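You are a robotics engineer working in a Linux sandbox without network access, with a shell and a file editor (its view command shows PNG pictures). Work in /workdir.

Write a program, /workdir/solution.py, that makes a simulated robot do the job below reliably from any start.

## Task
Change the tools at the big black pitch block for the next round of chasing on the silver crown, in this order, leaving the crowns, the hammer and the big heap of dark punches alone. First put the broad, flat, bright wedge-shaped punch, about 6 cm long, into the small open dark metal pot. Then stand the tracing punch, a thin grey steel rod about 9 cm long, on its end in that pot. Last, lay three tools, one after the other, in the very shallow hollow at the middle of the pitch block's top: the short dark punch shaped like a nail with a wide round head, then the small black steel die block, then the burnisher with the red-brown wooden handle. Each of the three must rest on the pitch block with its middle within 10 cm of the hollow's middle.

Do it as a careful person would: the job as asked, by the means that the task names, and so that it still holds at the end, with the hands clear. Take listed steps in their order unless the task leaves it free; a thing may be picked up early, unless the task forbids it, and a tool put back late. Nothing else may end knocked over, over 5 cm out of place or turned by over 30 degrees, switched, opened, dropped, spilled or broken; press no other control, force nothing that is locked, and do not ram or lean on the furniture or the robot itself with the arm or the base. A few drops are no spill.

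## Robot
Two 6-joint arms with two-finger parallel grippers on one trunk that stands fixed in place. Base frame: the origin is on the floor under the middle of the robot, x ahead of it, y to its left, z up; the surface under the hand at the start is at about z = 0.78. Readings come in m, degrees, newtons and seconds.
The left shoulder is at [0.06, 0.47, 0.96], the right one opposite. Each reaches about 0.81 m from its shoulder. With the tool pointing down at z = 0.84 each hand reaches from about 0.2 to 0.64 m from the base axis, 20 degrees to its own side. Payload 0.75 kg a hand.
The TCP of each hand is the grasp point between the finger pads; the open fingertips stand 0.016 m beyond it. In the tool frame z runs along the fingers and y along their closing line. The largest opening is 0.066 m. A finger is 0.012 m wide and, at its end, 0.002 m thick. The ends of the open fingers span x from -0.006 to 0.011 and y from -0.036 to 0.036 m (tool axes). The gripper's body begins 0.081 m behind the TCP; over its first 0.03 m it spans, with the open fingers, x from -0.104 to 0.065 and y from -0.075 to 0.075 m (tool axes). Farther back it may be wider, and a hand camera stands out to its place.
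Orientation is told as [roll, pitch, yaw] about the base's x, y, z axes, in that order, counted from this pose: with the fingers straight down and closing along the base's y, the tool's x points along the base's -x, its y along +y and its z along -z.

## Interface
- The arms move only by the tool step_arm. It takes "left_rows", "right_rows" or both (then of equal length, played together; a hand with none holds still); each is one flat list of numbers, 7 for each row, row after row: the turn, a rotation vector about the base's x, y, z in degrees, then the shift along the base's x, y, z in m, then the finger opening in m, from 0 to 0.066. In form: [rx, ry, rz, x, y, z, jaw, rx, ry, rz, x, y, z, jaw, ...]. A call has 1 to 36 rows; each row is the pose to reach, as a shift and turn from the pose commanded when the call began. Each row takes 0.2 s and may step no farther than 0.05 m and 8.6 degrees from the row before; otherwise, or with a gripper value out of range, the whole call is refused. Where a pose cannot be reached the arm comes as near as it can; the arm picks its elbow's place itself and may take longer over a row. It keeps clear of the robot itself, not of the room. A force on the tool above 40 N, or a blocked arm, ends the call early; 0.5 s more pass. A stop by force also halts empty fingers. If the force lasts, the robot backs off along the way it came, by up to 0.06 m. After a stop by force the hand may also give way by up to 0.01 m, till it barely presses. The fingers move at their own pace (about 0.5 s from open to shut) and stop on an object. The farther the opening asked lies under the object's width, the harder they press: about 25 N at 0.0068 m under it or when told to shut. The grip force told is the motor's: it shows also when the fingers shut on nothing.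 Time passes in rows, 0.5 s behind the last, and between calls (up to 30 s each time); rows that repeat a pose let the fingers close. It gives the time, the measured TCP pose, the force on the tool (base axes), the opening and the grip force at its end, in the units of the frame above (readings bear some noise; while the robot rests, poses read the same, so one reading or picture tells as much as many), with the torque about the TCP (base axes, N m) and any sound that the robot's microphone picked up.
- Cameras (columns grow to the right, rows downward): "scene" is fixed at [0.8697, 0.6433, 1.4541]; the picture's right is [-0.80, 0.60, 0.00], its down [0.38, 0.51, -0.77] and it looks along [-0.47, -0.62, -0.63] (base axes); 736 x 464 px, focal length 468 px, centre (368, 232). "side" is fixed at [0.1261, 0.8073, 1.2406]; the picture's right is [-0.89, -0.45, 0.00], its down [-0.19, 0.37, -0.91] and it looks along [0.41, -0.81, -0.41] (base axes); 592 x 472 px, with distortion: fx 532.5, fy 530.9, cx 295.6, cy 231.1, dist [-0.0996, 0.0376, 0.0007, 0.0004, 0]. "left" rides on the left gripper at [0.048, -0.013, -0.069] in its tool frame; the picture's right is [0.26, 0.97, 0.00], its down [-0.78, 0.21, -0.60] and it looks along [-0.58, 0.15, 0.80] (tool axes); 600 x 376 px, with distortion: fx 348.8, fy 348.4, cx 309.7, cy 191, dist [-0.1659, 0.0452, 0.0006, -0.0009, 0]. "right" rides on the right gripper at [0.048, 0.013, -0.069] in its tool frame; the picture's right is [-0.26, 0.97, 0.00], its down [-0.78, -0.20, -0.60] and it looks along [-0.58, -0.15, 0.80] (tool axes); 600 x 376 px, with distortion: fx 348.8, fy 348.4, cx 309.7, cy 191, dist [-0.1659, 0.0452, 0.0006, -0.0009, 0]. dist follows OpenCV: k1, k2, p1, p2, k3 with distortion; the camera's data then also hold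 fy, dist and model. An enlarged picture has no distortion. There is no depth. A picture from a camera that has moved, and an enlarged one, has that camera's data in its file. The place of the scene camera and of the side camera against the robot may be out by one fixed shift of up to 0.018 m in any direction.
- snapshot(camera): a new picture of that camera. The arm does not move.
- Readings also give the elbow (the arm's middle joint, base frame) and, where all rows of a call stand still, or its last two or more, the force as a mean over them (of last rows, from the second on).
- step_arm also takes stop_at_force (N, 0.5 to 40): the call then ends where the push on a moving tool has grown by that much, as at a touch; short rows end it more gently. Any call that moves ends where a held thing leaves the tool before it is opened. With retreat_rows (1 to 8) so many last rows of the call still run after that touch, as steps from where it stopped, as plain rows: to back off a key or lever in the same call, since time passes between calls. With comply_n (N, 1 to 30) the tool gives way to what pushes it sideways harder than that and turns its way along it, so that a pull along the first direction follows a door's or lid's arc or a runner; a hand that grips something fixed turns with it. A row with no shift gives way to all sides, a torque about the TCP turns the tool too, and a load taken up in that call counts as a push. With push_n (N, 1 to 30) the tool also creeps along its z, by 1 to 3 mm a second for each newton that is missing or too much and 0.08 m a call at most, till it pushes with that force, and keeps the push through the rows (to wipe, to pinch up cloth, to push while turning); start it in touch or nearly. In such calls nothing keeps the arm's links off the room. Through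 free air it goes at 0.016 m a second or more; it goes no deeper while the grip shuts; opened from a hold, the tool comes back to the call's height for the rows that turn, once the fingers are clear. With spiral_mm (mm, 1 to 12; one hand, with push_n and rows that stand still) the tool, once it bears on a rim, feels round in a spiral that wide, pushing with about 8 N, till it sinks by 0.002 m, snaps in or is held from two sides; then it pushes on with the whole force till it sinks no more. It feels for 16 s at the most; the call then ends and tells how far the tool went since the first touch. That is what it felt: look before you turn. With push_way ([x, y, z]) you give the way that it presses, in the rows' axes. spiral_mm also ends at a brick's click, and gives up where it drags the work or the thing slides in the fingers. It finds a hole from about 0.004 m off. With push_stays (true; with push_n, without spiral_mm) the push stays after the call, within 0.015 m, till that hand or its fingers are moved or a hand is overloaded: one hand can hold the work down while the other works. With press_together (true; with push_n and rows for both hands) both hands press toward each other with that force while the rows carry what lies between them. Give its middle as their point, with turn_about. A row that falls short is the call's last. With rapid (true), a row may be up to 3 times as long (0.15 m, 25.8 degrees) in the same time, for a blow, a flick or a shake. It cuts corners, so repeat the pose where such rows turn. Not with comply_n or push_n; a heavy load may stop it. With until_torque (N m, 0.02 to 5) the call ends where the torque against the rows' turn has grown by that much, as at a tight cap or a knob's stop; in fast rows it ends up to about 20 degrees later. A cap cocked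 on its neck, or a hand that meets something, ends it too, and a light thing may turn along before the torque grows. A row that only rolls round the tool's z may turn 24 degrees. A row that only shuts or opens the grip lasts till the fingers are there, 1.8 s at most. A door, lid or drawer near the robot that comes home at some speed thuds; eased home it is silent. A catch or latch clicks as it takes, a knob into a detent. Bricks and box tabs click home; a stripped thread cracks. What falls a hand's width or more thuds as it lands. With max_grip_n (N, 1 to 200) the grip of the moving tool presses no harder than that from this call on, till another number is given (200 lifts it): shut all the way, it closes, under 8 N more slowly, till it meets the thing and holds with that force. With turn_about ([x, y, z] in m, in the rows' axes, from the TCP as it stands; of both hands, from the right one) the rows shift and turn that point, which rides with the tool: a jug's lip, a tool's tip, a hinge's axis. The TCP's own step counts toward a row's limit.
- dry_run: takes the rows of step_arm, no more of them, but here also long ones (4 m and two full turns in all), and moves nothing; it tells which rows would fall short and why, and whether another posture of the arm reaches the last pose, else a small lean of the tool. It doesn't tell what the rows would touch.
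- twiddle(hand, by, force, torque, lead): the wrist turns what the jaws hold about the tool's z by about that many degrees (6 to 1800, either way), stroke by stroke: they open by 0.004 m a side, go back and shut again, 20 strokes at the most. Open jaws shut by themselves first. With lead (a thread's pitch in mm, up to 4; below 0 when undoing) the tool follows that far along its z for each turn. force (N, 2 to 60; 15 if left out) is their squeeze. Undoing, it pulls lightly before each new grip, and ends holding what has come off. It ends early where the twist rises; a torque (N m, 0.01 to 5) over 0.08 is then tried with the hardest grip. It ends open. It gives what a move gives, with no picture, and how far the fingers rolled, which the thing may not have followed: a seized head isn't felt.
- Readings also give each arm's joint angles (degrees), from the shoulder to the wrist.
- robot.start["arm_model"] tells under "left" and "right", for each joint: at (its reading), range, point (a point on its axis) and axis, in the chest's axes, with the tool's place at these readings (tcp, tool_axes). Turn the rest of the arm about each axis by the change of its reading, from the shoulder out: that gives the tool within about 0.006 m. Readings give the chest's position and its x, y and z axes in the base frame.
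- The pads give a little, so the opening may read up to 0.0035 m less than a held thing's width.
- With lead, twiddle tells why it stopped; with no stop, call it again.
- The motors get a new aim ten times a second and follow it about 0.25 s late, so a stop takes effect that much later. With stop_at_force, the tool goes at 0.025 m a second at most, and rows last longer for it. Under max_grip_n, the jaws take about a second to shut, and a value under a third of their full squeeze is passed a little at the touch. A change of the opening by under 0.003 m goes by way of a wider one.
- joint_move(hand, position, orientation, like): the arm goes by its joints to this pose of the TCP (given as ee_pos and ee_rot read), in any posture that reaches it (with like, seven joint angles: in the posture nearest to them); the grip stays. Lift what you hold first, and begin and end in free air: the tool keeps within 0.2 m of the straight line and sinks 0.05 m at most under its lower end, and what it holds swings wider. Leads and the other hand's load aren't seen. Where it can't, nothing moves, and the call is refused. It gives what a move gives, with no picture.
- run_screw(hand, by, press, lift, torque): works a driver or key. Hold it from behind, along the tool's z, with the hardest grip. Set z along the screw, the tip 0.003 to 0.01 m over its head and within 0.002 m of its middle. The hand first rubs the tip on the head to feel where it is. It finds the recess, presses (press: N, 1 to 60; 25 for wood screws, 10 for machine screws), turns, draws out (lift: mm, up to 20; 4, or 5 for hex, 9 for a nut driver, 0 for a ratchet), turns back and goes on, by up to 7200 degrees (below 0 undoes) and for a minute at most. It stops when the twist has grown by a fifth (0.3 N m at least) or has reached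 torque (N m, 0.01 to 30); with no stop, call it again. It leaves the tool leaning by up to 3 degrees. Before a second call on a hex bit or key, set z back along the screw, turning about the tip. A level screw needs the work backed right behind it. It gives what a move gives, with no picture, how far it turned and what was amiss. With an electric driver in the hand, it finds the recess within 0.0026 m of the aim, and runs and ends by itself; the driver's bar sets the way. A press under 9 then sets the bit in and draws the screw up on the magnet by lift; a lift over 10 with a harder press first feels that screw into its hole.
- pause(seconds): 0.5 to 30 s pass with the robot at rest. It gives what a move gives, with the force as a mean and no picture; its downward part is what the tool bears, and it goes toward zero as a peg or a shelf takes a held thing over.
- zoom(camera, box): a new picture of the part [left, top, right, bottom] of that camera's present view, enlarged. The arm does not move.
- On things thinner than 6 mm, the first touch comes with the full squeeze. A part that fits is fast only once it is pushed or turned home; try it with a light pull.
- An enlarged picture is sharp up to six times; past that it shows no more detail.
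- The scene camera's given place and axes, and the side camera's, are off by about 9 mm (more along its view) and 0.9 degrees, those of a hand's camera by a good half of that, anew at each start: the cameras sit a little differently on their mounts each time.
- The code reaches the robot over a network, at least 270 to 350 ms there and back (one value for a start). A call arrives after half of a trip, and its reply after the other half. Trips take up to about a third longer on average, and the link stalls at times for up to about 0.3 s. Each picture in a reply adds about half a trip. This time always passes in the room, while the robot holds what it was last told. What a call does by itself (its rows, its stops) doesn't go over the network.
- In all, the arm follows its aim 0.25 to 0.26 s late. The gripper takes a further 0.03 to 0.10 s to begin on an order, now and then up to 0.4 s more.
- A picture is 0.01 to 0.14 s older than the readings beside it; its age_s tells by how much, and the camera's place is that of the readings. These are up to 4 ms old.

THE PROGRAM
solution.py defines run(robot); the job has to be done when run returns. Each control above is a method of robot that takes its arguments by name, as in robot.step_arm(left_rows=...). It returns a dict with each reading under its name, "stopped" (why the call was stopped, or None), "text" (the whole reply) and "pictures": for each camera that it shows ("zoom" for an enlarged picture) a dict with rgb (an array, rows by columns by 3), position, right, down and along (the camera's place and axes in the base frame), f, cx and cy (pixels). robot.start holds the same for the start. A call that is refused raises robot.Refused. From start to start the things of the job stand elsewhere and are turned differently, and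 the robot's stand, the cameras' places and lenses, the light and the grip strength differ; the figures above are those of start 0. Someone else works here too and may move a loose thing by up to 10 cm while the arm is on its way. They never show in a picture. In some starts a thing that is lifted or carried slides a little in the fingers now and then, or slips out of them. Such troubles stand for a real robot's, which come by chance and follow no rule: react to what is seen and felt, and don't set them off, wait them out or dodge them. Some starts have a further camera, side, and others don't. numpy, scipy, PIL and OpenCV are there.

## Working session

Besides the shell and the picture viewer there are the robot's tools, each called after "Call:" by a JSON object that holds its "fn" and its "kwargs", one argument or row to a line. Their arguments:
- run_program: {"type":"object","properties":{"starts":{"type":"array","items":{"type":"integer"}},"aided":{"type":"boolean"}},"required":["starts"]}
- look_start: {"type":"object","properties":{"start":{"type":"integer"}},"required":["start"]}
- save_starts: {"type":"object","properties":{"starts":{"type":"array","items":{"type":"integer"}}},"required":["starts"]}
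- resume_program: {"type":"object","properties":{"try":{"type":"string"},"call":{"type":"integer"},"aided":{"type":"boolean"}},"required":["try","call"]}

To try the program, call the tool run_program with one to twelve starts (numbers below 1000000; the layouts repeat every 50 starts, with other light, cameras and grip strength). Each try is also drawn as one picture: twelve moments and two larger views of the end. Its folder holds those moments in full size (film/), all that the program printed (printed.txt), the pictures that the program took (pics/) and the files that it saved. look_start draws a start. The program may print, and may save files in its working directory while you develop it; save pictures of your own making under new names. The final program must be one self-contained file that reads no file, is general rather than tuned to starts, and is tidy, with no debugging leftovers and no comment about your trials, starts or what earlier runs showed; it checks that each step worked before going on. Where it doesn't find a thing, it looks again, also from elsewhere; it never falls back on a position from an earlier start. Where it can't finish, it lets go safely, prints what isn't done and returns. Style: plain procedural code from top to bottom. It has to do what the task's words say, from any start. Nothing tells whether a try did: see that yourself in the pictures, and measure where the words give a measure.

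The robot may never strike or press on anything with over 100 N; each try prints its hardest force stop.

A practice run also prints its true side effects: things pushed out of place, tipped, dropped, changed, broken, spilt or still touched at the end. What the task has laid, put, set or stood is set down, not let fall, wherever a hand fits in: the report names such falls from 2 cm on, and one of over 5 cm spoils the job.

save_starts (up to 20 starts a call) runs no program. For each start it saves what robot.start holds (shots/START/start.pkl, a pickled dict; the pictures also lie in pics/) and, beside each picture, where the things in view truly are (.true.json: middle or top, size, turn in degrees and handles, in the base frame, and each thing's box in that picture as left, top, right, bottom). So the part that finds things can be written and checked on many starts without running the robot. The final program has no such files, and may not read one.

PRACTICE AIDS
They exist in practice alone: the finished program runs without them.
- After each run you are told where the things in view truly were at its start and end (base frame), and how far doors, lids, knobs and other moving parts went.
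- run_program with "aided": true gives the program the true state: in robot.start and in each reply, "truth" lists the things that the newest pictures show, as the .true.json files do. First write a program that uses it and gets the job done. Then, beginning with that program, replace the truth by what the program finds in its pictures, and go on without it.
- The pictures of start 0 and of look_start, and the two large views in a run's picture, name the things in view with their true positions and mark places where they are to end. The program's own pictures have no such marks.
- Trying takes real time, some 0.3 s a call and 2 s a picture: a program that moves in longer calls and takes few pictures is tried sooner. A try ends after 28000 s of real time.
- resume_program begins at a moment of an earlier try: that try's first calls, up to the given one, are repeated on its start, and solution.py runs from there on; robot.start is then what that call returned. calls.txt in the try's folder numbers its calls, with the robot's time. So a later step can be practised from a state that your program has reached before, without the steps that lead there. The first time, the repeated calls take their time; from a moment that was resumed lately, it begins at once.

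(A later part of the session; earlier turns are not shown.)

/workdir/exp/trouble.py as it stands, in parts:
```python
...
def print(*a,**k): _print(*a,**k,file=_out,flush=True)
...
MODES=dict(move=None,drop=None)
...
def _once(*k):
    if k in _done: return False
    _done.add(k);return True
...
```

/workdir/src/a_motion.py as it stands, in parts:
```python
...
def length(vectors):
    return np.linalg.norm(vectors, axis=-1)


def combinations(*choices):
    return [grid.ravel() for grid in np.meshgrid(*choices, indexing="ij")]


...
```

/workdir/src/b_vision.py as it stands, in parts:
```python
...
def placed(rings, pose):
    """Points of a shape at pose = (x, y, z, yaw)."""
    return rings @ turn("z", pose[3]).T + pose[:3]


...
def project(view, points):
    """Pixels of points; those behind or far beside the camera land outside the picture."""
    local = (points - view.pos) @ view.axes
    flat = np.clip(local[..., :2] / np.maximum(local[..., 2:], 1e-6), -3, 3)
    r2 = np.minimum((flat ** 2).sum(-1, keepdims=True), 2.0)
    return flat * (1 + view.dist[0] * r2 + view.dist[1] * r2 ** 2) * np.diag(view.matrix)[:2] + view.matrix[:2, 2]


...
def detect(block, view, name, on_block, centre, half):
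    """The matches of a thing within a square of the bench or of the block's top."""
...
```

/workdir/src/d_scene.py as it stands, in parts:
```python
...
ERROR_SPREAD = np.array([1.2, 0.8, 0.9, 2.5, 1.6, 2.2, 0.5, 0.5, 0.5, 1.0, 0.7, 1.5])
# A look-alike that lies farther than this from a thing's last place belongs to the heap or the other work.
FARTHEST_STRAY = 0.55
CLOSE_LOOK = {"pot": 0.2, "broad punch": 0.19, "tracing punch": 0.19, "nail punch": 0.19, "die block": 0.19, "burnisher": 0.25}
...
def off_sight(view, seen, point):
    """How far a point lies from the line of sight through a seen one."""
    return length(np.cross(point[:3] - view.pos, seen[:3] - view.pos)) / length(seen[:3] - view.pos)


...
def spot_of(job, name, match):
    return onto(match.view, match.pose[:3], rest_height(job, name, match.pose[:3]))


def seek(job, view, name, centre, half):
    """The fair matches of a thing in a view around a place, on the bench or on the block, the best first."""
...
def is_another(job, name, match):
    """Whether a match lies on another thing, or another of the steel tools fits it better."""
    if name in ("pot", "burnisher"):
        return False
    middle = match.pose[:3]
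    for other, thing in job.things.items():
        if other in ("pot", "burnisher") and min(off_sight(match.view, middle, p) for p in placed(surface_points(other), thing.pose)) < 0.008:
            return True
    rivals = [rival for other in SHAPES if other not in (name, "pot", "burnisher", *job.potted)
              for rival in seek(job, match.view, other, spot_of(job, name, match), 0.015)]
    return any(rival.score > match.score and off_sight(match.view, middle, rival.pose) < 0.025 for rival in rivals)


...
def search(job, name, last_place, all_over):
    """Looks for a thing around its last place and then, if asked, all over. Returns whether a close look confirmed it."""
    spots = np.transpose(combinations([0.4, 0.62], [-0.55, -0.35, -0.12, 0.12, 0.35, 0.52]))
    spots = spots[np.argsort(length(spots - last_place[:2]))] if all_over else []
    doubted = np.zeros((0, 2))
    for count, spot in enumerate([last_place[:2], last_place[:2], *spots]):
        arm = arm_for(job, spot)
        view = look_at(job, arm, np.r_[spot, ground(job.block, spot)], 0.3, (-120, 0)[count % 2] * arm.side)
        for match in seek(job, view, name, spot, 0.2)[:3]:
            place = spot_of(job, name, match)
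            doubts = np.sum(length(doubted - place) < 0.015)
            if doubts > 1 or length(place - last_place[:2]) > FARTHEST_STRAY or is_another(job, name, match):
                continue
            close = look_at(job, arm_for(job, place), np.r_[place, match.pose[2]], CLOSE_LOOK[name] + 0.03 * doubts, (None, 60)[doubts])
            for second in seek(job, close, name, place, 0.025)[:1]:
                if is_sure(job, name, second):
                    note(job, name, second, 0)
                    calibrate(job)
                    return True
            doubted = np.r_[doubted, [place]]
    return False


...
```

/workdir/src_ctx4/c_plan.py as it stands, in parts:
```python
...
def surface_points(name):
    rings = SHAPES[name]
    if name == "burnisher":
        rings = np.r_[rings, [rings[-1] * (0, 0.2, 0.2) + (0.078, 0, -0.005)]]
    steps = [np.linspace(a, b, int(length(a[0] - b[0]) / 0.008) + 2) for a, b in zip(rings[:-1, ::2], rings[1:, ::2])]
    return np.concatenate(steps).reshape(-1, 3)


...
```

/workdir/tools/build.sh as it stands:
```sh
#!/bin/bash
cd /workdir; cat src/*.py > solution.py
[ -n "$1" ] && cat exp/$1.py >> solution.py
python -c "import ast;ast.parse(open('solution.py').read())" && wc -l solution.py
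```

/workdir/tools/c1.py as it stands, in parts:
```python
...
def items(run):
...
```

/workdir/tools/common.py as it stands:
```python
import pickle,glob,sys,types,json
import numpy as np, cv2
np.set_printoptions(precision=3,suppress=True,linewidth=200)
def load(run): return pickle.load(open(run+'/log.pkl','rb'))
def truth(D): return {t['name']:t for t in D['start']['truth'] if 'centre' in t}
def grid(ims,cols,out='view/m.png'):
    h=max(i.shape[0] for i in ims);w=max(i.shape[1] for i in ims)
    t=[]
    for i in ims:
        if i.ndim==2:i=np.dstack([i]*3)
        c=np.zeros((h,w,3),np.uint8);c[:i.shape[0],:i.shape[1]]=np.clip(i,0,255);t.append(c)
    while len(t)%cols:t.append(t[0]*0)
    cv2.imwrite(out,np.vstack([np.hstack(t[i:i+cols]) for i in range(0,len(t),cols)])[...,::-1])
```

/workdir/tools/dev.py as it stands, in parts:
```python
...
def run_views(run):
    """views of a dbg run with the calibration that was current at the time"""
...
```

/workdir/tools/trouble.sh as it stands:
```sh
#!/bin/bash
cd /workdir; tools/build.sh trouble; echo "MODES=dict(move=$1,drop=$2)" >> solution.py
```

```bash
cat /tmp/t10.out
```

```text
/018_start60  pot 2(2) broa 1(6) trac 2(6) nail 2(3) die  1(4) burn 2(3)
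/018_start61  pot 3(2) broa 2(6) trac 1(6) nail 3(6) die  1(5) burn 2(4)
/018_start62  pot 4(3) broa 4(5) trac 1(4) nail 2(5) die  5(3) burn 2(3)
/018_start63  pot 1(4) broa 2(6) trac 2(5) nail 2(3) die  2(3) burn 2(5)
/018_start64  pot 11(3) broa 8(6) trac 9(6) nail 10(6) die  9(4) burn 3(6)
/018_start65  pot 0(3) broa 1(5) trac 0(6) nail 1(6) die  2(3) burn 2(4)
/018_start66  pot 3(3) broa 3(6) trac 3(6) nail 2(6) die  5(3) burn 2(6)
/018_start67  pot 6(4) broa 2(6) trac 2(5) nail 4(3) die  6(2) burn 6(4)
/018_start68  pot 9(1) broa 6(6) trac 7(6) nail 6(6) die  6(3) burn 5(6)
/018_start69  pot 4(5) broa 3(6) trac 3(6) nail 3(4) die  3(3) burn 0(6)
021_start101  pot 4(4) broa 4(6) trac 4(6) nail 5(5) die  4(4) burn 1(4)
021_start102  pot 1(2) broa 1(6) trac 0(4) nail 1(4) die  1(2) burn 4(3)
021_start103  pot 6(4) broa 6(6) trac 5(5) nail 6(6) die  4(3) burn 3(4)
021_start104  pot 1(2) broa 0(6) trac 3(5) nail 2(3) die  1(2) burn 3(2)
021_start105  pot 3(5) broa 2(5) trac 1(5) nail 2(4) die  2(3) burn 7(3)
021_start106  pot 5(4) broa 4(6) trac 4(4) nail 4(5) die  3(2) burn 4(3)
021_start107  pot 2(1) broa 1(5) trac 2(6) nail 2(6) die  1(3) burn 5(4)
021_start108  pot 3(6) broa 1(6) trac 3(6) nail 2(5) die  1(4) burn 6(4)
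021_start109  pot 4(2) broa 3(6) trac 4(6) nail 4(6) die  2(4) burn 5(6)
021_start110  pot 0(2) broa 1(6) trac 1(6) nail 1(3) die  1(4) burn 3(4)
027_start200  pot 3(6) broa 2(6) trac 2(5) nail 2(4) die  4(3) burn 4(2)
027_start203  pot 6(3) broa 5(6) trac 4(5) nail 5(6) die  3(3) burn 2(4)
027_start204  pot 2(3) broa 2(6) trac 2(5) nail 3(5) die  2(2) burn 1(2)
027_start205  pot 3(5) broa 1(5) trac 3(4) nail 1(4) die  1(3) burn 6(3)
027_start208  pot 2(5) broa 1(6) trac 2(6) nail 2(5) die  2(4) burn 6(4)
027_start216  pot 2(4) broa 2(6) trac 1(5) nail 2(5) die  2(3) burn 1(6)
029_start211  pot 3(2) broa 2(5) trac 0(6) nail 3(6) die  1(4) burn 1(4)
030_start212  pot 5(3) broa 3(5) trac 1(4) nail 3(5) die  4(4) burn 2(4)
031_start213  pot 1(4) broa 1(6) trac 2(4) nail 1(3) die  2(3) burn 1(4)
032_start214  pot 10(4) broa 8(6) trac 8(6) nail 9(6) die  8(3) burn 4(6)
032_start215  pot 2(3) broa 1(5) trac 1(6) nail 1(5) die  2(4) burn 2(4)
032_start217  pot 4(4) broa 1(6) trac 2(5) nail 4(3) die  4(2) burn 5(3)
```

```bash
cd /workdir && cat >> exp/trouble.py <<'E'
_ds=do_step
def do_step(job,name):
    if MODES['move']==3 and _once('all'): job.things.clear()
    return _ds(job,name)
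E
tools/trouble.sh 3 None
```

```text
1310 solution.py
```

Call:
{"fn": "run_program", "kwargs": {
  "starts": [218,207],
  "aided": true
}}

```text
start 218: the program ran to its end; ended at 226 s after 80 calls; force stops 0; side effects: none; picture: runs/034_start218/film.png
truly, at the start (base frame, m): broad punch middle [0.53, 0.08, 0.854], turned -90.0 degrees; punch pot middle [0.782, 0.407, 0.807], turned -51.0 degrees; tracing punch middle [0.49, -0.04, 0.854], turned -90.0 degrees; punch pot top [0.782, 0.407, 0.784], turned -51.0 degrees; doming punch middle [0.555, 0.348, 0.785], turned 108.0 degrees; pitch block hollow top [0.605, 0.022, 0.842], turned 90.0 degrees; steel die block middle [0.445, 0.318, 0.788], turned 59.0 degrees; burnisher middle [0.541, -0.322, 0.788], turned 150.0 degrees; pitch block middle [0.568, 0.023, 0.819], turned 90.0 degrees; silver offcut middle [0.594, 0.055, 0.843], turned 90.0 degrees
truly, at the end (base frame, m): broad punch middle [0.53, 0.08, 0.854], turned -90.0 degrees; punch pot middle [0.782, 0.407, 0.807], turned -51.0 degrees; tracing punch middle [0.49, -0.04, 0.854], turned -90.0 degrees; punch pot top [0.782, 0.407, 0.784], turned -51.0 degrees; doming punch middle [0.555, 0.348, 0.785], turned 108.0 degrees; pitch block hollow top [0.605, 0.022, 0.842], turned 90.0 degrees; steel die block middle [0.445, 0.318, 0.788], turned 59.0 degrees; burnisher middle [0.541, -0.322, 0.788], turned 150.0 degrees; scale tare button middle [0.644, 0.535, 0.799], slid to -0.0 (shut 0.0, open 0.002)
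truly, parts that move: scale tare button slides from 0 (shut) to 2 (open) mm: -0 at the start, -0 to -0 on the way, -0 at the end; middle left upper drawer slides from 0 (shut) to 340 (open) mm: 0 at the start, 0 to 0 on the way, 0 at the end; far left upper drawer slides from 0 (shut) to 340 (open) mm: 0 at the start, 0 to 0 on the way, 0 at the end

start 207: the program ran to its end; ended at 634 s after 279 calls; force stops 0; side effects: none; picture: runs/034_start207/film.png
truly, at the start (base frame, m): broad punch middle [0.48, 0.13, 0.854], turned -90.0 degrees; punch pot middle [0.76, 0.397, 0.807], turned 105.0 degrees; tracing punch middle [0.44, 0.01, 0.854], turned -90.0 degrees; punch pot top [0.76, 0.397, 0.784], turned 105.0 degrees; doming punch middle [0.532, 0.448, 0.785], turned 94.0 degrees; pitch block hollow top [0.555, 0.072, 0.842], turned 90.0 degrees; steel die block middle [0.397, 0.409, 0.788], turned 1.0 degrees; burnisher middle [0.508, -0.485, 0.788], turned -66.0 degrees; pitch block middle [0.518, 0.073, 0.819], turned 90.0 degrees; middle left upper drawer middle [0.477, -0.125, 0.637], slid to 0.0 (shut 0.0, open 0.34)
truly, at the end (base frame, m): broad punch middle [0.776, 0.396, 0.814], turned 167.0 degrees; punch pot middle [0.758, 0.399, 0.807], turned 107.0 degrees; tracing punch middle [0.739, 0.413, 0.824], turned -31.0 degrees; punch pot top [0.758, 0.399, 0.784], turned 107.0 degrees; doming punch middle [0.555, 0.063, 0.847], turned 149.0 degrees; pitch block hollow top [0.555, 0.072, 0.842], turned 90.0 degrees; steel die block middle [0.566, 0.143, 0.85], turned -29.0 degrees; burnisher middle [0.508, -0.485, 0.788], turned -66.0 degrees; scale tare button middle [0.594, 0.585, 0.799], slid to -0.0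 (shut 0.0, open 0.002); far left upper drawer middle [0.477, 0.445, 0.637], slid to 0.0 (shut 0.0, open 0.34)
truly, parts that move: middle left upper drawer slides from 0 (shut) to 340 (open) mm: 0 at the start, 0 to 0 on the way, 0 at the end; scale tare button slides from 0 (shut) to 2 (open) mm: -0 at the start, -0 to -0 on the way, -0 at the end; far left upper drawer slides from 0 (shut) to 340 (open) mm: 0 at the start, 0 to 0 on the way, 0 at the end; middle left lower drawer slides from 0 (shut) to 340 (open) mm: 0 at the start, 0 to 0 on the way, 0 at the end; far left lower drawer slides from 0 (shut) to 340 (open) mm: 0 at the start, 0 to 0 on the way, 0 at the end; middle right upper drawer slides from 0 (shut) to 340 (open) mm: 0 at the start, 0 to 0 on the way, 0 at the end
```

```bash
cd /workdir && python - <<'E'
import sys;sys.path.insert(0,'tools')
from dev import *
ims=[]
V,block,D=run_views('034_start218')
name='pot';c=np.array([.782,.407,.835])
for n in [n for n in sorted(V) if n>42]:
    v=V[n];px=project(v,c)
    if not(0<px[0]<600 and 0<px[1]<376): continue
    print(n,np.round(v.pos,2),px.round(),[(np.round(m.pose[:3],3).tolist(),round(m.score,2),round(m.seen,2),round(m.alone,2)) for m in detect(block,v,name,False,c,.025)])
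    im=np.ascontiguousarray(np.clip(v.rgb,0,255).astype(np.uint8));cv2.putText(im,'%d'%(n),(3,20),0,.7,(255,0,0),2);ims.append(im)
grid(ims[:9],3)
E
```

```text
48 [0.55 0.11 1.14] [122. 336.] [([0.788, 0.41, 0.837], np.float64(0.72), np.float64(0.79), np.float64(0.51))]
51 [ 0.47 -0.2   1.1 ] [560. 264.] []
60 [0.63 0.4  1.08] [111.   6.] [([0.785, 0.408, 0.84], np.float64(0.58), np.float64(0.44), np.float64(0.5))]
```

View /workdir/view/m.png

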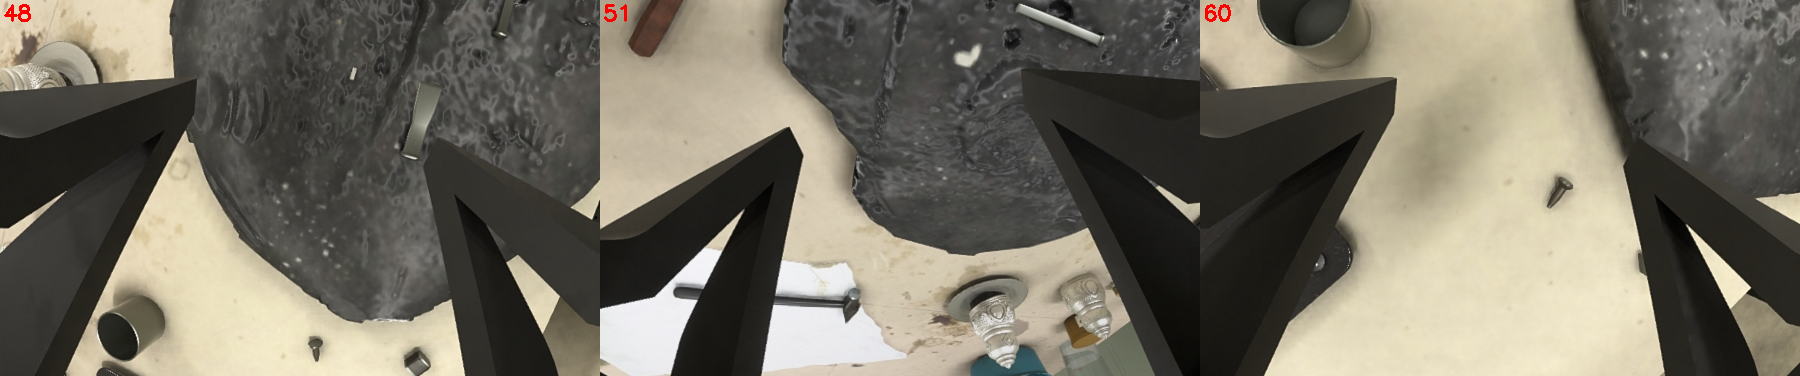

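```bash
cd /workdir && python - <<'E'
p='src/d_scene.py';s=open(p).read()
s=s.replace('''    spots = np.transpose(combinations([0.4, 0.62], [-0.55, -0.35, -0.12, 0.12, 0.35, 0.52]))
''','''    spots = job.block[:2] + np.transpose(combinations([-0.16, 0, 0.16], [-0.5, -0.34, -0.11, 0.11, 0.34, 0.48]))
''')
s=s.replace('''            if doubts > 1 or length(place - last_place[:2]) > FARTHEST_STRAY or is_another(job, name, match):''','''            if doubts > 1 or (name in STEEL_TOOLS and length(place - last_place[:2]) > FARTHEST_STRAY) or is_another(job, name, match):''')
s=s.replace('''# A look-alike that lies farther than this from a thing's last place belongs to the heap or the other work.
''','''STEEL_TOOLS = ("broad punch", "tracing punch", "nail punch", "die block")
# What looks like a steel tool but lies farther than this from its last place belongs to the heap.
''')
old=s[s.index('    if name in ("pot", "burnisher"):\n        return False'):s.index('    return any(rival.score')]
new='''    if name not in STEEL_TOOLS:
        return False
    middle = match.pose[:3]
    for other, thing in job.things.items():
        if other not in STEEL_TOOLS and min(off_sight(match.view, middle, p) for p in placed(surface_points(other), thing.pose)) < 0.008:
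            return True
    rivals = [rival for other in STEEL_TOOLS if other != name and other not in job.potted
              for rival in seek(job, match.view, other, spot_of(job, name, match), 0.015)]
'''
s=s.replace(old,new)
open(p,'w').write(s)
E
tools/trouble.sh 3 None
```

```text
1311 solution.py
```

Call:
{"fn": "run_program", "kwargs": {
  "starts": [218],
  "aided": true
}}

```text
start 218: the program ran to its end; ended at 720 s after 327 calls; force stops 0; side effects: none; picture: runs/035_start218/film.png
truly, at the start (base frame, m): broad punch middle [0.53, 0.08, 0.854], turned -90.0 degrees; punch pot middle [0.782, 0.407, 0.807], turned -51.0 degrees; tracing punch middle [0.49, -0.04, 0.854], turned -90.0 degrees; punch pot top [0.782, 0.407, 0.784], turned -51.0 degrees; doming punch middle [0.555, 0.348, 0.785], turned 108.0 degrees; pitch block hollow top [0.605, 0.022, 0.842], turned 90.0 degrees; steel die block middle [0.445, 0.318, 0.788], turned 59.0 degrees; burnisher middle [0.541, -0.322, 0.788], turned 150.0 degrees; pitch block middle [0.568, 0.023, 0.819], turned 90.0 degrees; silver offcut middle [0.594, 0.055, 0.843], turned 90.0 degrees
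truly, at the end (base frame, m): broad punch middle [0.802, 0.409, 0.815], turned -173.0 degrees; punch pot middle [0.781, 0.406, 0.807], turned -51.0 degrees; tracing punch middle [0.758, 0.401, 0.823], turned 8.0 degrees; punch pot top [0.781, 0.406, 0.784], turned -51.0 degrees; doming punch middle [0.585, 0.017, 0.847], turned 151.0 degrees; pitch block hollow top [0.605, 0.022, 0.842], turned 90.0 degrees; steel die block middle [0.616, 0.088, 0.85], turned 150.0 degrees; burnisher middle [0.565, -0.042, 0.869], turned 30.0 degrees; scale tare button middle [0.644, 0.535, 0.799], slid to -0.0 (shut 0.0, open 0.002)
truly, parts that move: scale tare button slides from 0 (shut) to 2 (open) mm: -0 at the start, -0 to -0 on the way, -0 at the end; middle left upper drawer slides from 0 (shut) to 340 (open) mm: 0 at the start, 0 to 0 on the way, 0 at the end; far left upper drawer slides from 0 (shut) to 340 (open) mm: 0 at the start, 0 to 0 on the way, 0 at the end
```

```bash
cd /workdir && grep -E 'burnisher|feel_down' runs/035_start218/trace.txt | tail -9 | cut -c1-200; tail -2 runs/035_start218/trace.txt; python - <<'E'
import sys;sys.path.insert(0,'tools')
from dev import *
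V,block,D=run_views('035_start218');ns=sorted(V)[-3:];grid([V[n].rgb for n in ns],3)
E
```

```text
#292 t  650 plan_pick -> obj burnisher right cost 4.4 tilt 26 head 129 y.z 0.17 x.z 0.40 (cpu 0.4)
#294 t  654  lies_still -> True burnisher [ 544.6 -317.8  787.7  150. ] sc 0.90 0.90 0.86 | true [ 541. -322.  788.] y150 t3 #294 (cpu 0.5)
#304 t  668  feel_down -> True aim [ 567.8 -333.5  799. ] miss [0.1 0.3 0.2] tilt 26 head 129 y.z 0.17 x.z 0.40 (cpu 0.0)
   INHAND burnisher #306 [22.2 -4.9 19.3] believed [20.7  0.  22. ] w 17.8 
#306 t  672 grasp -> True burnisher w 17.8 held [ 541.8 -317.4  820.7] y151 t-1 | true [ 539. -322.  823.] y149 t6 #306 (cpu 0.6)
   INHAND burnisher #307 [11.9  1.1 14.3] believed [20.7  0.  22. ] w 17.6 SLID
#317 t  693  feel_down -> True aim [554.  -51.5 862.2] miss [-1.1 -0.9 12. ] tilt 24 head 30 y.z -0.00 x.z 0.41 held [576.9 -38.4 862.7] y30 t-0 | true [567. -43. 867.] y29 t4 #317 (cpu 0.0)
   INHAND burnisher #318 [14.4 -2.8  9.9] believed [20.7  0.  22. ] w 26.7 SLID
#321 t  699  see -> True burnisher [575.9 -33.5 851.9  31. ] sc 0.86 | true [565. -42. 869.] y30 t8 #321 (cpu 0.7)
FINAL pot | true [781. 406. 807.] y-51 t0 #327 ; broad | true [802. 409. 815.] y-173 t77 #327 ; traci | true [758. 401. 823.] y8 t101 #327 ; nail  | true [585.  17. 847.] y151 t12 #327 ; die b | true [616.  88. 850.] y150 t4 #327 ; burni | true [565. -42. 869.] y30 t8 #327
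END clock 720.1 calls 327 cpu 101
```

View /workdir/view/m.png

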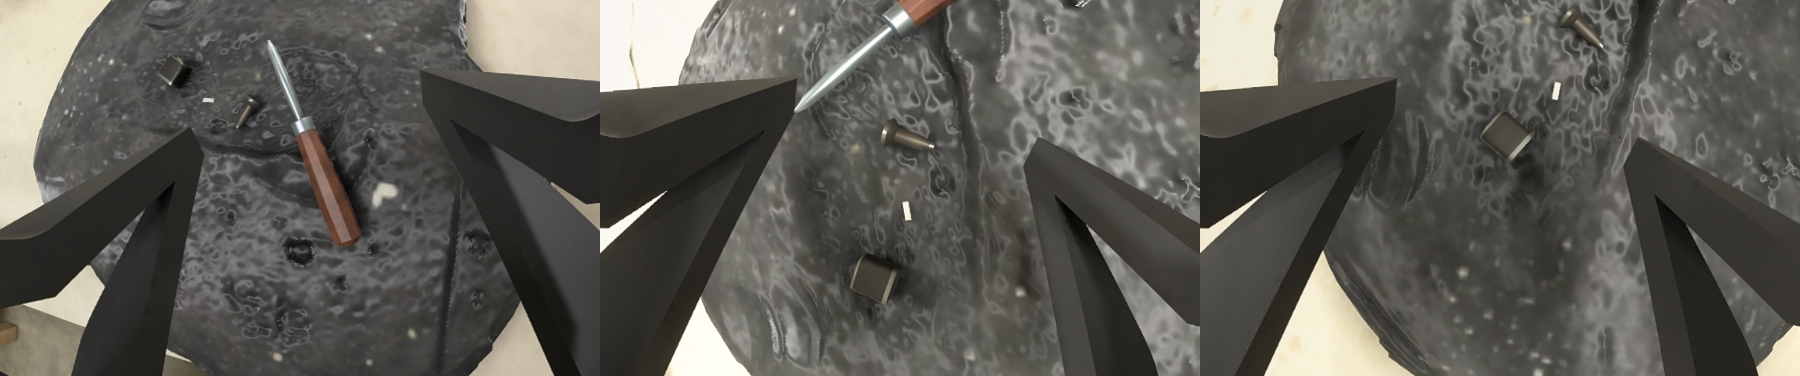

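```bash
cd /workdir && tools/trouble.sh None "(0.1,1)"
```

```text
1311 solution.py
```

Call:
{"fn": "run_program", "kwargs": {
  "starts": [201,202,206,209],
  "aided": true
}}

```text
start 201: the program ran to its end; ended at 623 s after 332 calls; force stops 0; side effects: none; picture: runs/036_start201/film.png
truly, at the start (base frame, m): broad punch middle [0.48, 0.08, 0.854], turned -90.0 degrees; punch pot middle [0.633, 0.37, 0.807], turned -151.0 degrees; tracing punch middle [0.44, -0.04, 0.854], turned -90.0 degrees; punch pot top [0.633, 0.37, 0.784], turned -151.0 degrees; doming punch middle [0.451, 0.31, 0.785], turned -28.0 degrees; pitch block hollow top [0.555, 0.022, 0.842], turned 90.0 degrees; steel die block middle [0.395, 0.421, 0.788], turned 27.0 degrees; burnisher middle [0.487, -0.424, 0.788], turned 177.0 degrees; pitch block middle [0.518, 0.023, 0.819], turned 90.0 degrees
truly, at the end (base frame, m): broad punch middle [0.641, 0.356, 0.814], turned 121.0 degrees; punch pot middle [0.632, 0.373, 0.807], turned -150.0 degrees; tracing punch middle [0.621, 0.396, 0.824], turned -59.0 degrees; punch pot top [0.632, 0.373, 0.784], turned -150.0 degrees; doming punch middle [0.541, 0.012, 0.847], turned -59.0 degrees; pitch block hollow top [0.555, 0.022, 0.842], turned 90.0 degrees; steel die block middle [0.565, 0.09, 0.852], turned 149.0 degrees; burnisher middle [0.543, -0.038, 0.863], turned 15.0 degrees; scale tare button middle [0.594, 0.535, 0.799], slid to -0.0 (shut 0.0, open 0.002)
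truly, parts that move: scale tare button slides from 0 (shut) to 2 (open) mm: -0 at the start, -0 to -0 on the way, -0 at the end; far left upper drawer slides from 0 (shut) to 340 (open) mm: 0 at the start, 0 to 0 on the way, 0 at the end

start 202: the program ran to its end; ended at 1021 s after 508 calls; force stops 0; side effects: none; picture: runs/036_start202/film.png
truly, at the start (base frame, m): broad punch middle [0.48, 0.03, 0.854], turned -90.0 degrees; punch pot middle [0.752, 0.311, 0.807], turned 152.0 degrees; tracing punch middle [0.44, -0.09, 0.854], turned -90.0 degrees; punch pot top [0.752, 0.311, 0.784], turned 152.0 degrees; doming punch middle [0.428, 0.357, 0.785], turned -106.0 degrees; pitch block hollow top [0.555, -0.028, 0.842], turned 90.0 degrees; steel die block middle [0.353, 0.272, 0.788], turned 26.0 degrees; burnisher middle [0.488, -0.557, 0.788], turned -123.0 degrees; pitch block middle [0.518, -0.027, 0.819], turned 90.0 degrees
truly, at the end (base frame, m): broad punch middle [0.766, 0.316, 0.813], turned -170.0 degrees; punch pot middle [0.75, 0.312, 0.807], turned 152.0 degrees; tracing punch middle [0.731, 0.326, 0.823], turned -32.0 degrees; punch pot top [0.75, 0.312, 0.784], turned 152.0 degrees; doming punch middle [0.536, -0.036, 0.847], turned 134.0 degrees; pitch block hollow top [0.555, -0.028, 0.842], turned 90.0 degrees; steel die block middle [0.579, 0.036, 0.851], turned 44.0 degrees; burnisher middle [0.552, -0.085, 0.862], turned 44.0 degrees; scale middle [0.68, 0.54, 0.789], turned -90.0 degrees
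truly, parts that move: far left upper drawer slides from 0 (shut) to 340 (open) mm: 0 at the start, 0 to 0 on the way, 0 at the end; scale tare button slides from 0 (shut) to 2 (open) mm: -0 at the start, -0 to -0 on the way, -0 at the end; far left lower drawer slides from 0 (shut) to 340 (open) mm: 0 at the start, 0 to 0 on the way, 0 at the end

start 206: the program ran to its end; ended at 833 s after 441 calls; force stops 0; side effects: silver bit was pushed out of place; picture: runs/036_start206/film.png
truly, at the start (base frame, m): broad punch middle [0.48, 0.03, 0.854], turned -90.0 degrees; punch pot middle [0.665, 0.351, 0.807], turned -88.0 degrees; tracing punch middle [0.44, -0.09, 0.854], turned -90.0 degrees; punch pot top [0.665, 0.351, 0.784], turned -88.0 degrees; doming punch middle [0.477, 0.324, 0.785], turned 153.0 degrees; pitch block hollow top [0.555, -0.028, 0.842], turned 90.0 degrees; steel die block middle [0.35, 0.272, 0.788], turned -120.0 degrees; burnisher middle [0.695, -0.467, 0.788], turned -68.0 degrees; pitch block middle [0.518, -0.027, 0.819], turned 90.0 degrees; scale tare button middle [0.594, 0.485, 0.799], slid to -0.0 (shut 0.0, open 0.002)
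truly, at the end (base frame, m): broad punch middle [0.679, 0.343, 0.814], turned 121.0 degrees; punch pot middle [0.664, 0.353, 0.807], turned -88.0 degrees; tracing punch middle [0.655, 0.375, 0.824], turned -55.0 degrees; punch pot top [0.664, 0.353, 0.784], turned -88.0 degrees; doming punch middle [0.557, -0.026, 0.848], turned 30.0 degrees; pitch block hollow top [0.555, -0.028, 0.842], turned 90.0 degrees; steel die block middle [0.575, 0.042, 0.852], turned -135.0 degrees; burnisher middle [0.551, -0.082, 0.863], turned 30.0 degrees; scale tare button middle [0.594, 0.485, 0.799], slid to -0.0 (shut 0.0, open 0.002); scale middle [0.68, 0.54, 0.789], turned -90.0 degrees
truly, parts that move: scale tare button slides from 0 (shut) to 2 (open) mm: -0 at the start, -0 to -0 on the way, -0 at the end; middle left upper drawer slides from 0 (shut) to 340 (open) mm: 0 at the start, 0 to 0 on the way, 0 at the end

start 209: the program ran to its end; ended at 174 s after 71 calls; force stops 0; side effects: none; picture: runs/036_start209/film.png
truly, at the start (base frame, m): broad punch middle [0.53, 0.03, 0.854], turned -90.0 degrees; punch pot middle [0.737, 0.381, 0.807], turned 176.0 degrees; tracing punch middle [0.49, -0.09, 0.854], turned -90.0 degrees; punch pot top [0.737, 0.381, 0.784], turned 176.0 degrees; doming punch middle [0.567, 0.324, 0.785], turned 107.0 degrees; pitch block hollow top [0.605, -0.028, 0.842], turned 90.0 degrees; steel die block middle [0.434, 0.338, 0.788], turned -99.0 degrees; burnisher middle [0.538, -0.394, 0.788], turned -171.0 degrees; pitch block middle [0.568, -0.027, 0.819], turned 90.0 degrees; silver offcut middle [0.594, 0.005, 0.843], turned 90.0 degrees; middle left upper drawer middle [0.527, -0.225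, 0.637], slid to 0.0 (shut 0.0, open 0.34)
truly, at the end (base frame, m): broad punch middle [0.622, 0.249, 0.789], turned -160.0 degrees; punch pot middle [0.737, 0.381, 0.807], turned 176.0 degrees; tracing punch middle [0.49, -0.09, 0.854], turned -90.0 degrees; punch pot top [0.737, 0.381, 0.784], turned 176.0 degrees; doming punch middle [0.567, 0.324, 0.785], turned 107.0 degrees; pitch block hollow top [0.605, -0.028, 0.842], turned 90.0 degrees; steel die block middle [0.434, 0.338, 0.788], turned -99.0 degrees; burnisher middle [0.538, -0.394, 0.788], turned -171.0 degrees; scale tare button middle [0.644, 0.485, 0.799], slid to -0.0 (shut 0.0, open 0.002)
truly, parts that move: middle left upper drawer slides from 0 (shut) to 340 (open) mm: 0 at the start, 0 to 0 on the way, 0 at the end; scale tare button slides from 0 (shut) to 2 (open) mm: -0 at the start, -0 to -0 on the way, -0 at the end; far left upper drawer slides from 0 (shut) to 340 (open) mm: 0 at the start, 0 to 0 on the way, 0 at the end
```

```bash
cd /workdir && for s in 202 206 209; do echo == $s; grep -E 'SIM|False|STOP|stopped|Not|cannot|search|None ERR|lay_in' runs/036_start$s/trace.txt | grep -v 'carry\|put_in_pot -> False' | cut -c1-150; done; python - <<'E'
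import sys;sys.path.insert(0,'tools')
from dev import *
D=load('runs/036_start206');last=None
for i,l in enumerate(D['log']):
    tr=l.get('truth') or (l.get('r') or {}).get('truth') or []
    for t in tr:
        if 'bit' in t['name'] or 'offcut' in t['name']:
            c=np.array(t['centre']);k=t['name']
            last=last or {}
            if k not in last or length(c-last[k])>.003: print(i+1,k,c,t.get('size'),t['yaw']);last[k]=c
E
```

```text
== 202
   SIM drop broad punch [650.9 311.5 956.3]
# 65 t  169 search -> True broad punch [ 642.9  313.9  783.5 -174.5] sc 0.86 | true [640. 314. 783.] y-175 t2 #65 (cpu 3.7)
# 65 t  169 plan_pick -> None ERR AttributeError("'NoneType' object has no attribute 'arm'") (cpu 0.2)
# 67 t  173 plan_pick -> None ERR AttributeError("'NoneType' object has no attribute 'arm'") (cpu 0.1)
# 71 t  184  lies_still -> False broad punch [ 642.8  313.9  783.4 -174.5] sc 0.86 0.85 0.86 | true [640. 314. 783.] y-175 t2 #71 (cpu 0.4)
# 71 t  184 grasp -> False broad punch w 65.7 (cpu 0.5)
# 75 t  197  lies_still -> False broad punch [ 642.2  313.4  783.4 -174.2] sc 0.85 0.86 0.89 | true [640. 314. 783.] y-175 t2 #75 (cpu 0.4)
# 98 t  236 lay_in_hollow -> True  (cpu 0.9)
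# 98 t  236 plan_pick -> None ERR AttributeError("'NoneType' object has no attribute 'arm'") (cpu 0.2)
#100 t  238 plan_pick -> None ERR AttributeError("'NoneType' object has no attribute 'arm'") (cpu 0.1)
#130 t  296 lay_in_hollow -> True  (cpu 0.8)
   SIM drop tracing punch [654.9 295.2 956.1]
#195 t  423 search -> True tracing punch [641.6 293.9 783.5   9. ] sc 0.92 | true [641. 296. 783.] y9 t178 #195 (cpu 3.0)
#230 t  481 plan_pick -> None ERR AttributeError("'NoneType' object has no attribute 'arm'") (cpu 0.1)
#263 t  538 lay_in_hollow -> True  (cpu 0.7)
   SIM drop nail punch [512.1 263.2 911.8]
#317 t  635 lay_in_hollow -> False  (cpu 0.1)
#325 t  656 search -> True nail punch [515.3 242.8 785.3  57. ] sc 0.70 | true [515. 245. 785.] y54 t134 #325 (cpu 3.9)
#329 t  664  lies_still -> False nail punch [516.5 242.4 785.3  63.9] sc 0.70 0.63 | true [515. 245. 785.] y54 t134 #329 (cpu 0.2)
#329 t  664 grasp -> False nail punch w 66.2 (cpu 0.3)
#331 t  669 see -> False nail punch [516.5 242.4 785.3  63.9] sc 0.70 0.63 | true [515. 245. 785.] y54 t134 #331 (cpu 0.3)
#335 t  680 search -> True nail punch [516.  243.2 785.3  61.9] sc 0.73 | true [515. 245. 785.] y54 t134 #335 (cpu 1.6)
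#339 t  692  lies_still -> False nail punch [516.3 244.  785.2  59.6] sc 0.73 0.73 | true [515. 245. 785.] y54 t134 #339 (cpu 0.1)
#339 t  692 grasp -> False nail punch w 66.2 (cpu 0.1)
#343 t  700  lies_still -> False nail punch [516.9 242.2 785.4  63.9] sc 0.73 0.73 0.66 | true [515. 245. 785.] y54 t134 #343 (cpu 0.2)
#375 t  751 lay_in_hollow -> True  (cpu 0.8)
   SIM drop die block [524.1  70.  906.5]
#395 t  792 lay_in_hollow -> False  (cpu 0.0)
#399 t  800 search -> True die block [546.8  54.9 858.5  25.4] sc 0.82 | true [547.  56. 850.] y25 t5 #399 (cpu 1.3)
#435 t  856 lay_in_hollow -> True  (cpu 1.2)
   SIM drop burnisher [ 563.8 -193.4  912.2]
#455 t  898 lay_in_hollow -> False  (cpu 0.1)
#471 t  951 search -> True burnisher [ 703.6 -330.   787.5   70.9] sc 0.92 | true [ 705. -331.  788.] y71 t177 #471 (cpu 12.5)
#502 t 1005 lay_in_hollow -> True  (cpu 1.0)
== 206
   SIM drop broad punch [596.7 333.8 942.5]
# 78 t  204 search -> True broad punch [325.4 187.8 783.5 144.3] sc 0.83 | true [329. 186. 783.] y144 t178 #78 (cpu 13.1)
# 78 t  204 plan_pick -> None ERR AttributeError("'NoneType' object has no attribute 'arm'") (cpu 0.2)
# 80 t  208 plan_pick -> None ERR AttributeError("'NoneType' object has no attribute 'arm'") (cpu 0.2)
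#114 t  262 lay_in_hollow -> True  (cpu 1.2)
#114 t  262 plan_pick -> None ERR AttributeError("'NoneType' object has no attribute 'arm'") (cpu 0.2)
#116 t  265 plan_pick -> None ERR AttributeError("'NoneType' object has no attribute 'arm'") (cpu 0.2)
#153 t  327 lay_in_hollow -> True  (cpu 0.5)
   SIM drop tracing punch [512.9  33.3 949.8]
#217 t  440 search -> True tracing punch [531.6   7.  847.3 -57.6] sc 0.77 | true [537.   4. 847.] y-58 t17 #217 (cpu 2.2)
   SIM drop nail punch [513.4 -25.1 911. ]
#272 t  534 lay_in_hollow -> False  (cpu 0.0)
#277 t  545 search -> True nail punch [543.4 -54.2 849.1 102.4] sc 0.91 | true [549. -55. 847.] y103 t131 #277 (cpu 1.2)
#316 t  604 lay_in_hollow -> True  (cpu 1.1)
   SIM drop die block [388.4 202.5 903.1]
#336 t  641 lay_in_hollow -> False  (cpu 0.1)
#340 t  648 search -> True die block [387.5 185.6 788.  164.8] sc 0.81 | true [391. 190. 790.] y-107 t90 #340 (cpu 1.4)
#344 t  659  lies_still -> False die block [388.7 186.5 787.8 166.9] sc 0.81 0.79 | true [391. 190. 790.] y-107 t90 #344 (cpu 0.2)
#344 t  659 grasp -> False die block w 65.9 (cpu 0.2)
#348 t  668  lies_still -> False die block [388.5 190.  788.4  76.2] sc 0.81 0.79 0.81 | true [391. 190. 790.] y-107 t90 #348 (cpu 0.2)
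#375 t  708 lay_in_hollow -> True  (cpu 0.6)
   SIM drop burnisher [525.5 -76.1 909.2]
#398 t  755 lay_in_hollow -> False  (cpu 0.1)
#403 t  769 search -> True burnisher [555.8 -79.4 851.8  20.3] sc 0.89 | true [557. -83. 862.] y20 t88 #403 (cpu 1.7)
#435 t  816 lay_in_hollow -> True  (cpu 0.8)
== 209
   SIM drop broad punch [648.  320.1 940.4]
# 66 t  162 search -> True broad punch [ 619.9  249.5  783.5 -158.4] sc 0.83 | true [622. 249. 789.] y-160 t90 #66 (cpu 3.1)
# 66 t  162 plan_pick -> None ERR AttributeError("'NoneType' object has no attribute 'arm'") (cpu 0.0)
# 68 t  165 plan_pick -> None ERR AttributeError("'NoneType' object has no attribute 'arm'") (cpu 0.1)
# 68 t  165 plan_pick -> None ERR AttributeError("'NoneType' object has no attribute 'arm'") (cpu 0.1)
# 70 t  168 plan_pick -> None ERR AttributeError("'NoneType' object has no attribute 'arm'") (cpu 0.1)
Not done: broad punch, tracing punch, nail punch, die block, burnisher
12 drill bit [ 0.908 -0.631  0.784] [0.062, 0.007, 0.007] -62.0
20 silver offcut [0.544 0.005 0.843] [0.01, 0.004, 0.002] 90.0
235 silver offcut [0.649 0.062 0.843] [0.01, 0.004, 0.002] -85.0
```

```bash
cd /workdir && rm -rf src_ctx5 && cp -r src src_ctx5 && tools/build.sh dbg
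```

```text
1274 solution.py
```

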